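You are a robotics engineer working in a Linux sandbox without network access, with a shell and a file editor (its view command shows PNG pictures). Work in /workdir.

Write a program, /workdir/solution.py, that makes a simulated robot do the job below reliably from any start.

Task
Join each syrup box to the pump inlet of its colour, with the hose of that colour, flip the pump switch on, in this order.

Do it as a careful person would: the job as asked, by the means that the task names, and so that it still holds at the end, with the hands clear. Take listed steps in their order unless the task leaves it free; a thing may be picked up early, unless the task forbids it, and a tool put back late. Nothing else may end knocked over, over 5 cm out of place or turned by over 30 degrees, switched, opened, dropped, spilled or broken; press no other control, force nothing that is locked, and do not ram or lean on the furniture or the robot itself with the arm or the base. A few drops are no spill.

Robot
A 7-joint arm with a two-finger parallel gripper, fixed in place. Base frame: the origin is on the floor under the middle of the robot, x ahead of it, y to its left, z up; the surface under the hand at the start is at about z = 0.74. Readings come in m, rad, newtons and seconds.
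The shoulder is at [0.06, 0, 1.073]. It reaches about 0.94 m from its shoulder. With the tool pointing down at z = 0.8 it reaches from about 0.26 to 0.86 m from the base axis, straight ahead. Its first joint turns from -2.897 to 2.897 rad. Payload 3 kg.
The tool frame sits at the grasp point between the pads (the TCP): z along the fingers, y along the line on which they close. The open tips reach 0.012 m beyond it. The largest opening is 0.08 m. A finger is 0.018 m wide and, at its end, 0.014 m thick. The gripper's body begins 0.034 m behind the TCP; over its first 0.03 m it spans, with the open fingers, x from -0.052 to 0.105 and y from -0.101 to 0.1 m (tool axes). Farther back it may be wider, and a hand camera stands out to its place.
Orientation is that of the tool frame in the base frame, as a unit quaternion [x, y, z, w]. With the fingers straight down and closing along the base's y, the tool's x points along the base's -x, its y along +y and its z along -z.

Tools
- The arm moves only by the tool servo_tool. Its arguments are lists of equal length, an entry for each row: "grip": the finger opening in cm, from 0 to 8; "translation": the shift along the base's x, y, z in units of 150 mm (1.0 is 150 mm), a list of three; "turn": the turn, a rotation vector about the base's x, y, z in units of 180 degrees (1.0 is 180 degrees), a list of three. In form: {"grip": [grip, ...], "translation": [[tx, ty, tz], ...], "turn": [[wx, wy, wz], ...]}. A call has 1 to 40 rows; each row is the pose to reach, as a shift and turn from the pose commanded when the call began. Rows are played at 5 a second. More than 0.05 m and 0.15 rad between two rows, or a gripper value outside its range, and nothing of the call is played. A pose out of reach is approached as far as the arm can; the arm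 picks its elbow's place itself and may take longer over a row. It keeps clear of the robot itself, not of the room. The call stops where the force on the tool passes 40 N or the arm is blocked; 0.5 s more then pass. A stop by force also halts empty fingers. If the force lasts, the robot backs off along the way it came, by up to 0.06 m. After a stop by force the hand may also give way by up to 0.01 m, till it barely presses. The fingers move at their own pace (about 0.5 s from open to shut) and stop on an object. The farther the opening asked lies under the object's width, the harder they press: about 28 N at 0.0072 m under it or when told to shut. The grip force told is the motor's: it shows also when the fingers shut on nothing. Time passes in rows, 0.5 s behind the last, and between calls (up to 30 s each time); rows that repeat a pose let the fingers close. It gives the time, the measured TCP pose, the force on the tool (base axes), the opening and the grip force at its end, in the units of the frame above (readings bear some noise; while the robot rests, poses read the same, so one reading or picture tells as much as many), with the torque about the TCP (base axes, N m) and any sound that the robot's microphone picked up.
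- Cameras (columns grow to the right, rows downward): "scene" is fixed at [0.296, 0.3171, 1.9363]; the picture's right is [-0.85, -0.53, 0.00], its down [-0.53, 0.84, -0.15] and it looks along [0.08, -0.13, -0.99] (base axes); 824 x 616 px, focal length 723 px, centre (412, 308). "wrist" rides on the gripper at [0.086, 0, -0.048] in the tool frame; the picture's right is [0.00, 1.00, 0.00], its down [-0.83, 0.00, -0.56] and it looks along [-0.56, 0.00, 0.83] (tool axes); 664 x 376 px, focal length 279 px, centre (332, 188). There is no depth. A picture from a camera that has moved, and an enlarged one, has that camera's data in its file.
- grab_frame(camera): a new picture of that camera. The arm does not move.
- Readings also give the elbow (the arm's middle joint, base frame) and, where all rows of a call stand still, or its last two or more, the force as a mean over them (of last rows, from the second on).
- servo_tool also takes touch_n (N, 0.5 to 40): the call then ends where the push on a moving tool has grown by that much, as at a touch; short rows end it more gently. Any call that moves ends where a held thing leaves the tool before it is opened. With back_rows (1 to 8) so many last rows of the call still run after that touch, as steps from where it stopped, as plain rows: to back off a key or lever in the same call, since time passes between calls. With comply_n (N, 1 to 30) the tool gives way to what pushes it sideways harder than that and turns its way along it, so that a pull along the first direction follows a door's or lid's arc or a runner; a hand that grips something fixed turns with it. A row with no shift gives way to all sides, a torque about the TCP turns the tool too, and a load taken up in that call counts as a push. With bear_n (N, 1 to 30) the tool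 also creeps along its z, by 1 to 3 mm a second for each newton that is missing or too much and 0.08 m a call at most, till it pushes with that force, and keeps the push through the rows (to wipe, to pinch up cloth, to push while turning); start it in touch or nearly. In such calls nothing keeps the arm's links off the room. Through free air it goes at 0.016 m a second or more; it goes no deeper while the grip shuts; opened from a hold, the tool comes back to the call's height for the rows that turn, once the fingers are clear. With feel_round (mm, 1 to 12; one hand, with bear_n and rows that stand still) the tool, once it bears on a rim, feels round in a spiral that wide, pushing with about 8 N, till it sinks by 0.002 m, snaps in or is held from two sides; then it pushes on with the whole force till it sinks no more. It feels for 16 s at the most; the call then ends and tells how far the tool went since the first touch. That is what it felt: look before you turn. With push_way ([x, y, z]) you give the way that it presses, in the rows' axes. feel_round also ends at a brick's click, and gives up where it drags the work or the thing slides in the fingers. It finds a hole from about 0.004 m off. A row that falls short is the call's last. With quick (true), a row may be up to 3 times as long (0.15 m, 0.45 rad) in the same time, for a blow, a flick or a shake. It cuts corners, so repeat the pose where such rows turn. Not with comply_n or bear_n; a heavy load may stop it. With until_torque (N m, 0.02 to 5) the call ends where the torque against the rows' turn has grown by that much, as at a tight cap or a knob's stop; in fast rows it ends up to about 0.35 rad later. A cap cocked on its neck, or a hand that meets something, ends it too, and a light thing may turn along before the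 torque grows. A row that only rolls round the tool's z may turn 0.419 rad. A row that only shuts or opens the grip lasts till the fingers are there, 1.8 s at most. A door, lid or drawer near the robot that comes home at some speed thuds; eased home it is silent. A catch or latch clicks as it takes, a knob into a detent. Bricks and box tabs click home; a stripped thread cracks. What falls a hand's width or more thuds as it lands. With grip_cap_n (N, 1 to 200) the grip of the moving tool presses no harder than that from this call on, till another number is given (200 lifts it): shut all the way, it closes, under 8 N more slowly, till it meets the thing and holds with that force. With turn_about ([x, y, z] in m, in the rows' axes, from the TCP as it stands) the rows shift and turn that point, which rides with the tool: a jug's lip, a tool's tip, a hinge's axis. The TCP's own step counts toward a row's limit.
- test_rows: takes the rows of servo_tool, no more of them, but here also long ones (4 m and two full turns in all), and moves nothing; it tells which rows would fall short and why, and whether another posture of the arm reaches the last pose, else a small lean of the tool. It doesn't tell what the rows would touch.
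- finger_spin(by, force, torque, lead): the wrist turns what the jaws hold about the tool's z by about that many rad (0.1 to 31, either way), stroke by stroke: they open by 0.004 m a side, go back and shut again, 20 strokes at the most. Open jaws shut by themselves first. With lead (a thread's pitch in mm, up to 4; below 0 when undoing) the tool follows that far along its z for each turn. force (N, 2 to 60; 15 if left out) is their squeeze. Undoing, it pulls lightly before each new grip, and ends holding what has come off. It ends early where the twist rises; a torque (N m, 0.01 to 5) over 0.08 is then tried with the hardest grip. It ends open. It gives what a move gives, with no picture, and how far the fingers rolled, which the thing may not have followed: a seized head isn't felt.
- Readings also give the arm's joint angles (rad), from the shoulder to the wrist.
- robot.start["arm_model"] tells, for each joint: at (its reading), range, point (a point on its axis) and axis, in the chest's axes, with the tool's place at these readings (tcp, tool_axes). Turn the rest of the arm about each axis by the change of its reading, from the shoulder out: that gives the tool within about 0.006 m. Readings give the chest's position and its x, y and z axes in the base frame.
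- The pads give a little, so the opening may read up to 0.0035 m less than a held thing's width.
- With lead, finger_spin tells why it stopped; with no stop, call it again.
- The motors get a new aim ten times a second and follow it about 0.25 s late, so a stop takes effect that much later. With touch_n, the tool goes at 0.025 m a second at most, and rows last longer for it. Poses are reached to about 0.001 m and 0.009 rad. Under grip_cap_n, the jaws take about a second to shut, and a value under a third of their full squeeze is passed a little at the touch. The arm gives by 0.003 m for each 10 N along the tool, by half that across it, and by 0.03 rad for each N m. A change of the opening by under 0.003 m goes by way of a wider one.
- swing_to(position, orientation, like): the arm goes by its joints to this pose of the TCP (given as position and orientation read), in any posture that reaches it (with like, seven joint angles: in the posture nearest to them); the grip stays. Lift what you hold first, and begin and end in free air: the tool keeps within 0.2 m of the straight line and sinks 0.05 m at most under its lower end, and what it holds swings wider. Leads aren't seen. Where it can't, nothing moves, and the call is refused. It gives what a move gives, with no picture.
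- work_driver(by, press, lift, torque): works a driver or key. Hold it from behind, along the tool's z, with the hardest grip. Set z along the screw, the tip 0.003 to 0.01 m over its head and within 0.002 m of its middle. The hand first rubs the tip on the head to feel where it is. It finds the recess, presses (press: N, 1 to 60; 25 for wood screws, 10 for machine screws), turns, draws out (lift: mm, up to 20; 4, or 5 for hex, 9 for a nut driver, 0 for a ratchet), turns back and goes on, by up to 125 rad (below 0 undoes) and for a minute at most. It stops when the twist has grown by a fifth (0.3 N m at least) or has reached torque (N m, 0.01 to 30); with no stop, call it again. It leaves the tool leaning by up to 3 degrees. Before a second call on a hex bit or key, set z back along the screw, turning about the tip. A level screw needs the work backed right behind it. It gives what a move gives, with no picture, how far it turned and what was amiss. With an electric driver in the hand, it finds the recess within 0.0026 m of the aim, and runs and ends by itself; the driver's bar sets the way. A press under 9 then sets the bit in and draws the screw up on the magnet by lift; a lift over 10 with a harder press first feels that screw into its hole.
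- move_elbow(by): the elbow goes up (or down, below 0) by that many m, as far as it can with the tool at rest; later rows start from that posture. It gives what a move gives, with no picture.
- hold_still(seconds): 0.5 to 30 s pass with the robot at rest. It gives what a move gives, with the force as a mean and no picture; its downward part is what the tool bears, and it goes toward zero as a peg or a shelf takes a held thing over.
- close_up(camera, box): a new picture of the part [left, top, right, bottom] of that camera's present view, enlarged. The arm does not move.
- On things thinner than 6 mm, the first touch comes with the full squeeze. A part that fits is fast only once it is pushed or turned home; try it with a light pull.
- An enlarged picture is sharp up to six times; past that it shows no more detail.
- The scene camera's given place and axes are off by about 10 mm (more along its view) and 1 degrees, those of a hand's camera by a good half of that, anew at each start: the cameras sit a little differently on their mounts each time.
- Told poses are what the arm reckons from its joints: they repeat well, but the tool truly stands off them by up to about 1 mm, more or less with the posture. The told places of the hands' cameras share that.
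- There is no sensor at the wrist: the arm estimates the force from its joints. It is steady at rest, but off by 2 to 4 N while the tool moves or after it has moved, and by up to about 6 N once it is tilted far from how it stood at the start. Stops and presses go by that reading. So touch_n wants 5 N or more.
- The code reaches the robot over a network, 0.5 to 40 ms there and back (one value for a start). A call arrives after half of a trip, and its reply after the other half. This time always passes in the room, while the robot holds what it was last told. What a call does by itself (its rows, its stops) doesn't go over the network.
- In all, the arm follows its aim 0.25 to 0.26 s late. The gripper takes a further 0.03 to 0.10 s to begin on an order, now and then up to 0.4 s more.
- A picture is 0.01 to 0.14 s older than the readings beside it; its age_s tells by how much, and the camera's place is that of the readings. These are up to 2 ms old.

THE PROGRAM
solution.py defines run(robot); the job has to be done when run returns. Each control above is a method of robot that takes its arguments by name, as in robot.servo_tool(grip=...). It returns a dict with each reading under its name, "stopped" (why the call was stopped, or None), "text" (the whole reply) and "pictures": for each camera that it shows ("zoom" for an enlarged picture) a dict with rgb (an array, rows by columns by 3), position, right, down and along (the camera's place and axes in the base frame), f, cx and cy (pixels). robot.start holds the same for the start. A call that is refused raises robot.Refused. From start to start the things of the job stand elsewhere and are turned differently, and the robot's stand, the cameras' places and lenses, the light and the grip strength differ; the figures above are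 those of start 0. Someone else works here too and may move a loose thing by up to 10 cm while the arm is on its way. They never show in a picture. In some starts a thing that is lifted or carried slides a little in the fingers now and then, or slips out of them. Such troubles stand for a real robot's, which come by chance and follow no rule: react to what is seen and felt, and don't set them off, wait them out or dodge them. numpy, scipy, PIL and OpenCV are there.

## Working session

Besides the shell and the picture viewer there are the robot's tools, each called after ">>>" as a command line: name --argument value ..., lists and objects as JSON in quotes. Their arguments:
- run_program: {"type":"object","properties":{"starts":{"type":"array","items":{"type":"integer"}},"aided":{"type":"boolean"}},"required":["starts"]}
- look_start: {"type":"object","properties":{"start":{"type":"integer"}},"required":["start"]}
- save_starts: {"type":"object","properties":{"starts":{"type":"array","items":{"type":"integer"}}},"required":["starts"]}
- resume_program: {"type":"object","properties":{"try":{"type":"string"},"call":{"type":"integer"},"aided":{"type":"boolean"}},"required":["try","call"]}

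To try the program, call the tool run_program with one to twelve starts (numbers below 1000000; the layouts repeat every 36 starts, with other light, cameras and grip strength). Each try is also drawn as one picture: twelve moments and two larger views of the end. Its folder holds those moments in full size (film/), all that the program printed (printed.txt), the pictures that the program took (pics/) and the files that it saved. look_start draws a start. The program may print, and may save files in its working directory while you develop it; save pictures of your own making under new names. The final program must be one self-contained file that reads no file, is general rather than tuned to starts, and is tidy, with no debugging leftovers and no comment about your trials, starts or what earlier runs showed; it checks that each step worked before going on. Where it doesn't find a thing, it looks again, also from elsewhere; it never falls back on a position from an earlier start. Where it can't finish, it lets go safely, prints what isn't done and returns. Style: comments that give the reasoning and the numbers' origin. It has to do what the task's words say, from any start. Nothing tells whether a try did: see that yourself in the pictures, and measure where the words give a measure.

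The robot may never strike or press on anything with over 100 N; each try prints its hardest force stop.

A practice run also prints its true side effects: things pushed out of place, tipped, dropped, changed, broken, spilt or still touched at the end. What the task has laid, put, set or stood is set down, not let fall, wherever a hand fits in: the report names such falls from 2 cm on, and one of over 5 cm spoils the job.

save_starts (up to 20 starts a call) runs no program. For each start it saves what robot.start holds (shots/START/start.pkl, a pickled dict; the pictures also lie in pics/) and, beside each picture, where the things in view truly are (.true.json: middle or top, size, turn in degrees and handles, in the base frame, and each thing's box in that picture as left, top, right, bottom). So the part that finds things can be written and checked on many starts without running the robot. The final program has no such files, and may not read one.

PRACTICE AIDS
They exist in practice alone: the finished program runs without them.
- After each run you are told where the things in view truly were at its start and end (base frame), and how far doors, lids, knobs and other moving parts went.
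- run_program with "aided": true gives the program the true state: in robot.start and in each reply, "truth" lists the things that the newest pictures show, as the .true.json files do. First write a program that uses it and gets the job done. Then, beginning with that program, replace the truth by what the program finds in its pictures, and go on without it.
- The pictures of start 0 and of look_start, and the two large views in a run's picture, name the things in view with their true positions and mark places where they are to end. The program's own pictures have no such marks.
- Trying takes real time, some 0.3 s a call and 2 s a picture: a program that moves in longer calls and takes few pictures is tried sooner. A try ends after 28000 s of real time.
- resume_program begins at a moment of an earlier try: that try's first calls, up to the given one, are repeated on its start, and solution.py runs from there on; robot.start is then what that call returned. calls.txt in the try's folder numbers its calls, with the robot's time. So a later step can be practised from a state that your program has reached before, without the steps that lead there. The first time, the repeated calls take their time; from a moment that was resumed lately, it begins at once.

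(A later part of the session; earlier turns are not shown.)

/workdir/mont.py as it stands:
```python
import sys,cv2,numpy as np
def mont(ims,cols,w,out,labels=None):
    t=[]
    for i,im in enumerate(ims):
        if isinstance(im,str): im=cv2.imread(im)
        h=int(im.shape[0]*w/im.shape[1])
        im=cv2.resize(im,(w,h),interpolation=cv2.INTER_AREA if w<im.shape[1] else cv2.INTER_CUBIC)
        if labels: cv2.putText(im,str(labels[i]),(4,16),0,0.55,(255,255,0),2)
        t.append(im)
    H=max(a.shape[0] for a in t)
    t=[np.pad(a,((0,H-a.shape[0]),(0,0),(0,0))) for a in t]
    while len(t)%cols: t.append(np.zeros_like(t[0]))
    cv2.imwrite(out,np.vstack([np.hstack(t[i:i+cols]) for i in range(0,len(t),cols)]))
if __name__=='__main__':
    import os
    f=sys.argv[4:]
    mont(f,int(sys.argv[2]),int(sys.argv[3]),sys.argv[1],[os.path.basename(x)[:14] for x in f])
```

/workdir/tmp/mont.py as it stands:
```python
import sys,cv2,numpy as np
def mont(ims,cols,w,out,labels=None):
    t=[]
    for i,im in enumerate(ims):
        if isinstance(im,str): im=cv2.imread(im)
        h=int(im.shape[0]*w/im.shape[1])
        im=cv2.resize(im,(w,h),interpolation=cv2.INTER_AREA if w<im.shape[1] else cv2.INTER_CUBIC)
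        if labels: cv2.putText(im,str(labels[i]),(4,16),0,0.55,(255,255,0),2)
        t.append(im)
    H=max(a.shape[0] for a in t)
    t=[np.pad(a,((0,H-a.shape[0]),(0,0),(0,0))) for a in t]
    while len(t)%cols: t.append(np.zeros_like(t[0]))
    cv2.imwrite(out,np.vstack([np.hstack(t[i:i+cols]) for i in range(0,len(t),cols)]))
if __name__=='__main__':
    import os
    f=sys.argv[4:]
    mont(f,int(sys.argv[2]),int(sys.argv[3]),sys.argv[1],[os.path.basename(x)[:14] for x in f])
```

View /workdir/tmp/m.png

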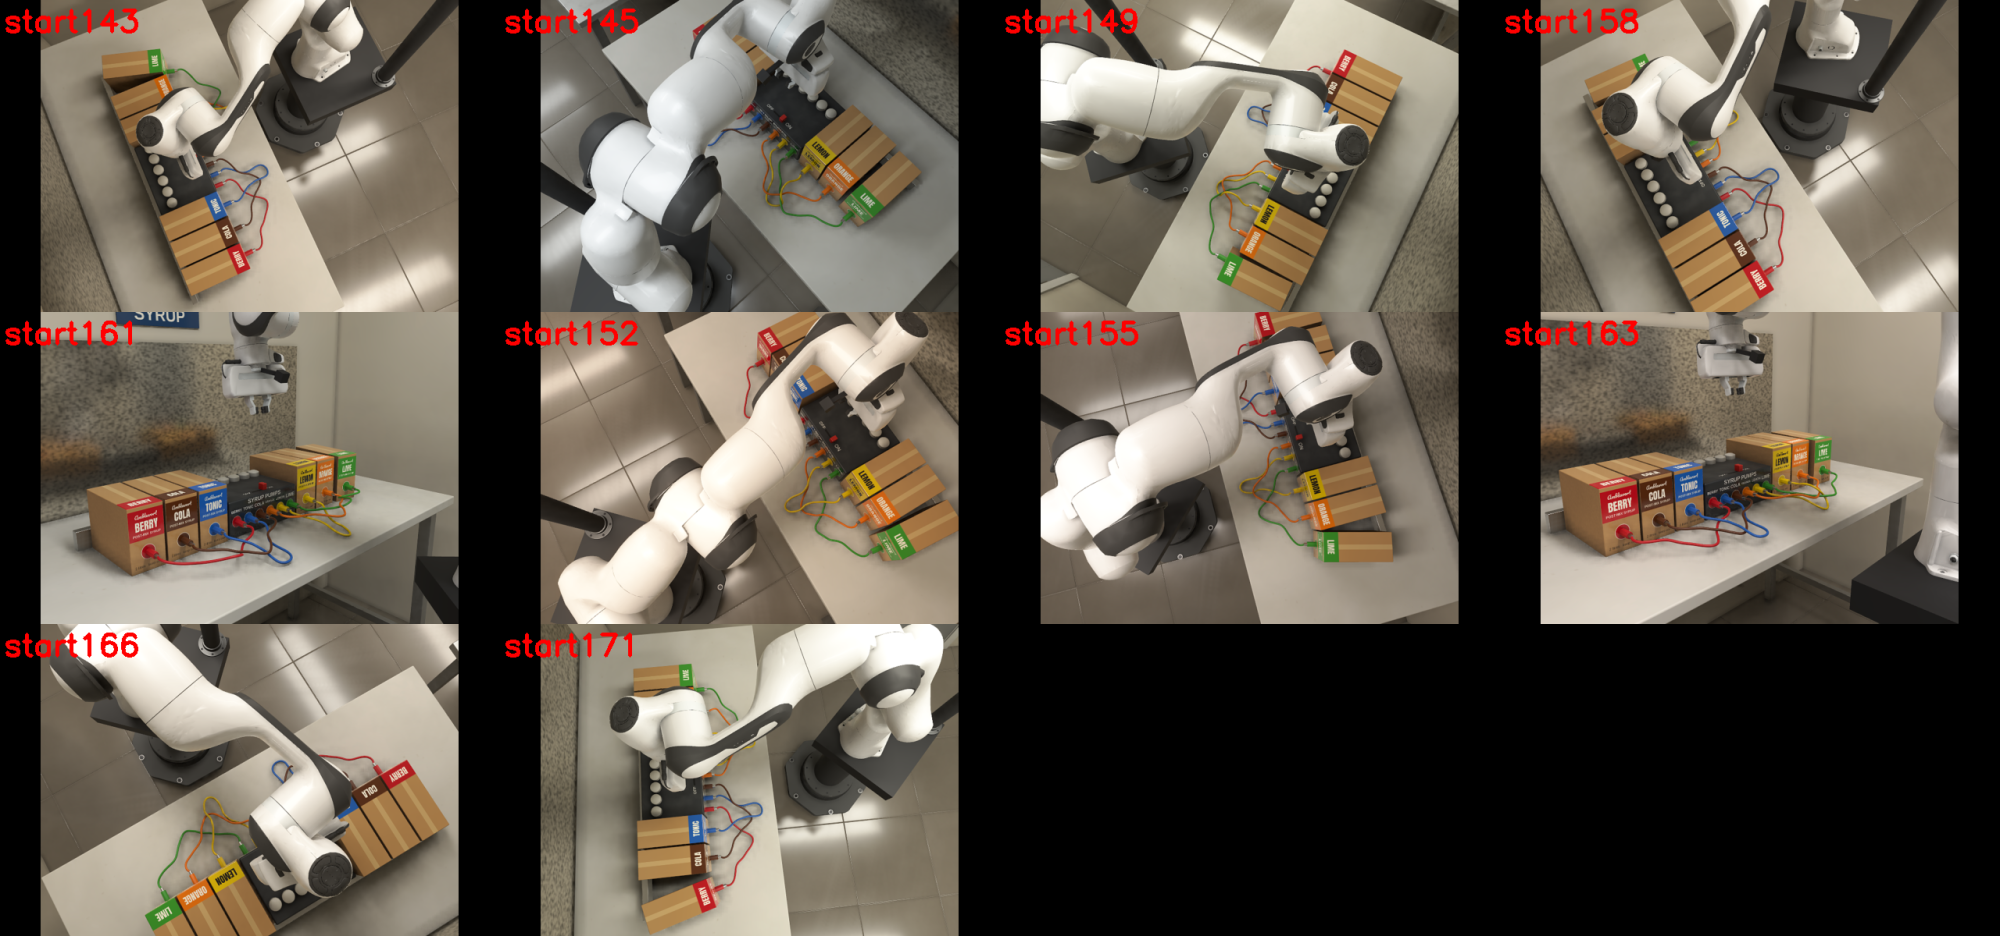

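View /workdir/tmp/z.png

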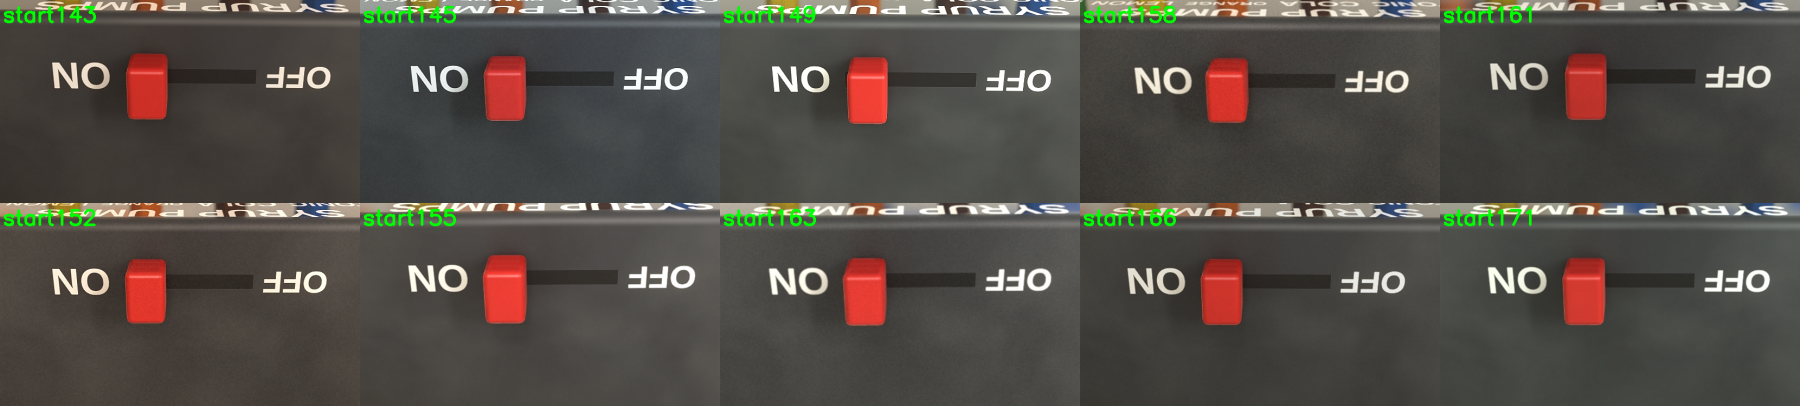

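```bash
cd /workdir && python3 - <<'E'
import cv2,glob,numpy as np
from mont import mont
ds=sorted(glob.glob('runs/046_*'))+sorted(glob.glob('runs/047_*'))
a=[]
for d in ds:
    fs=sorted(glob.glob(d+'/pics/*_wrist.png'))
    for f in (fs[-3],fs[-2]):
        im=cv2.imread(f)[90:330,60:604].copy(); cv2.putText(im,d[14:],(5,30),0,1,(0,0,255),2); a.append(im)
mont(a,4,500,'tmp/m.png')
E
```

```text
(no output)
```

View /workdir/tmp/m.png

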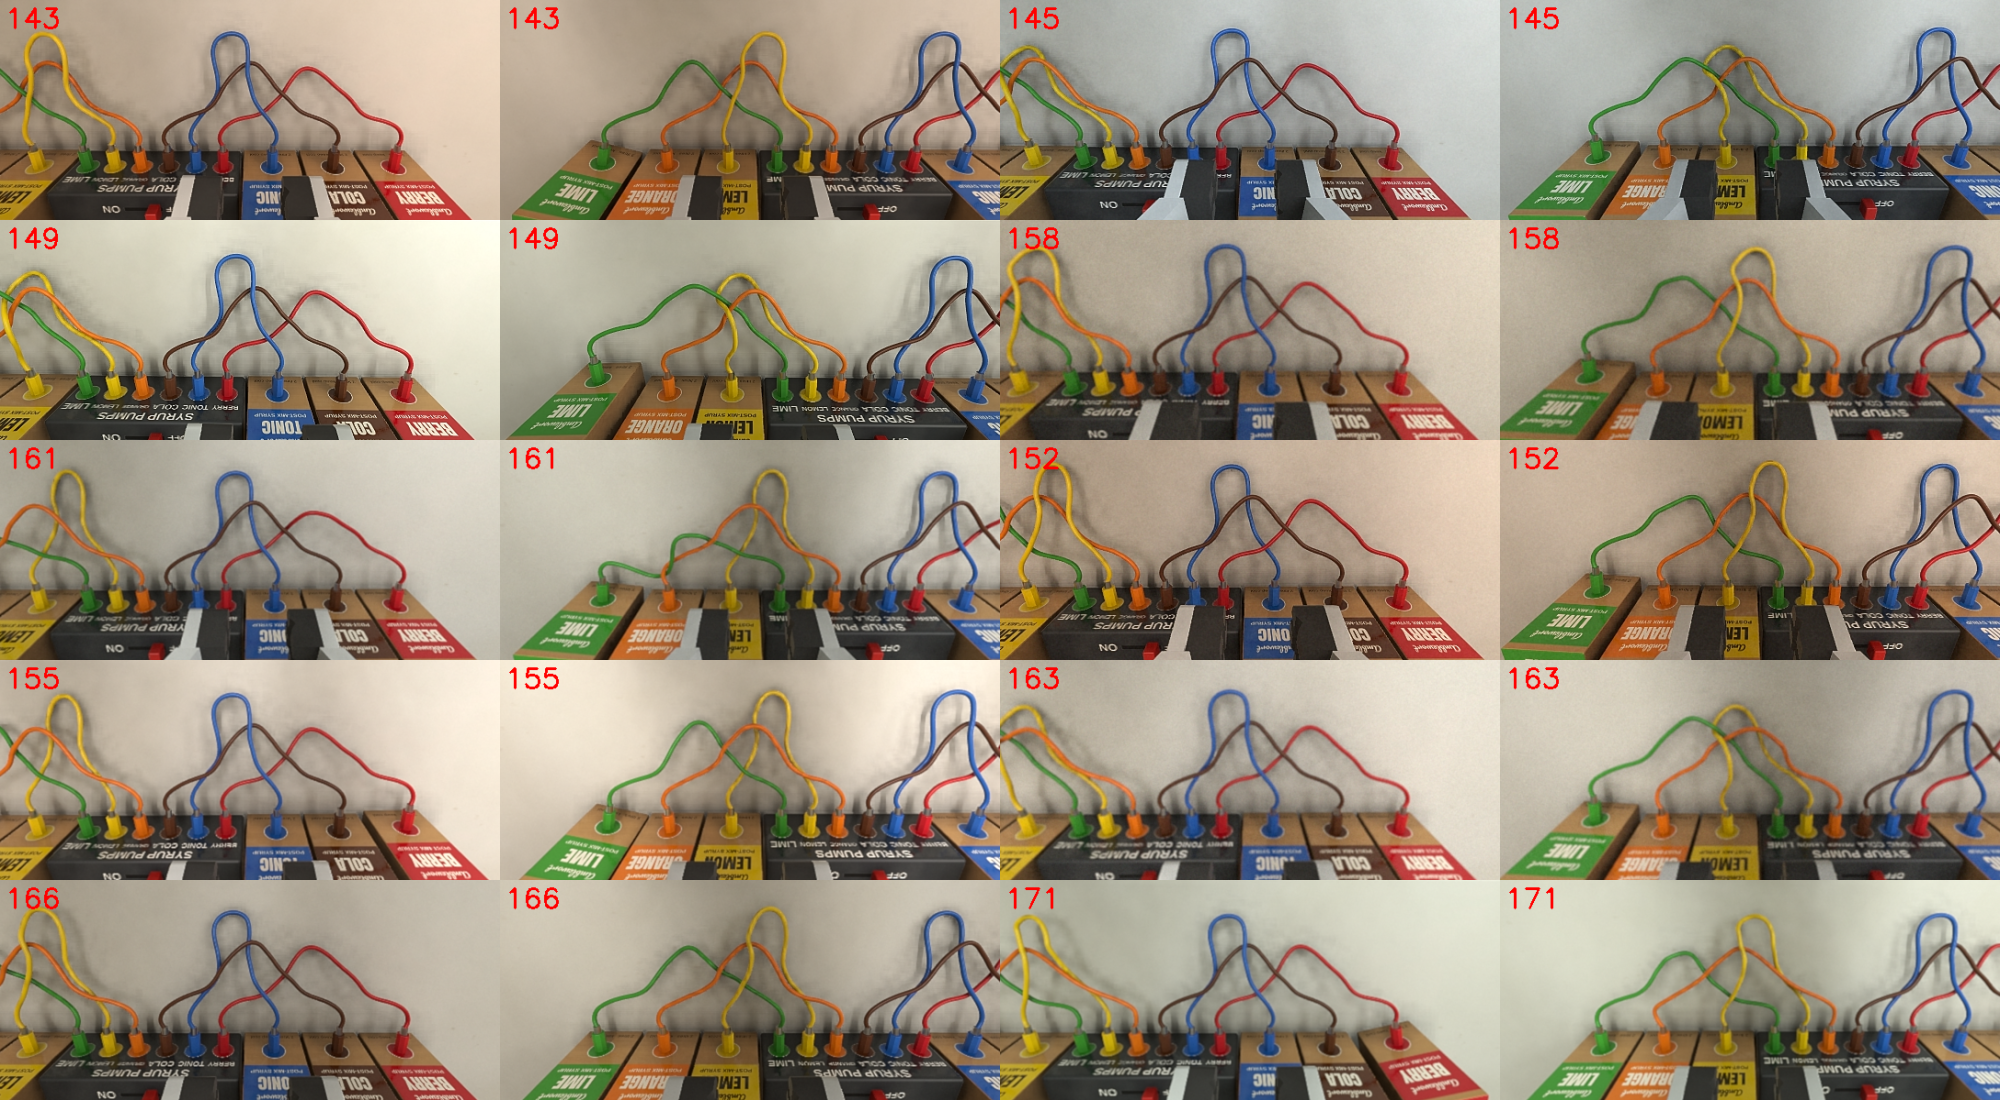

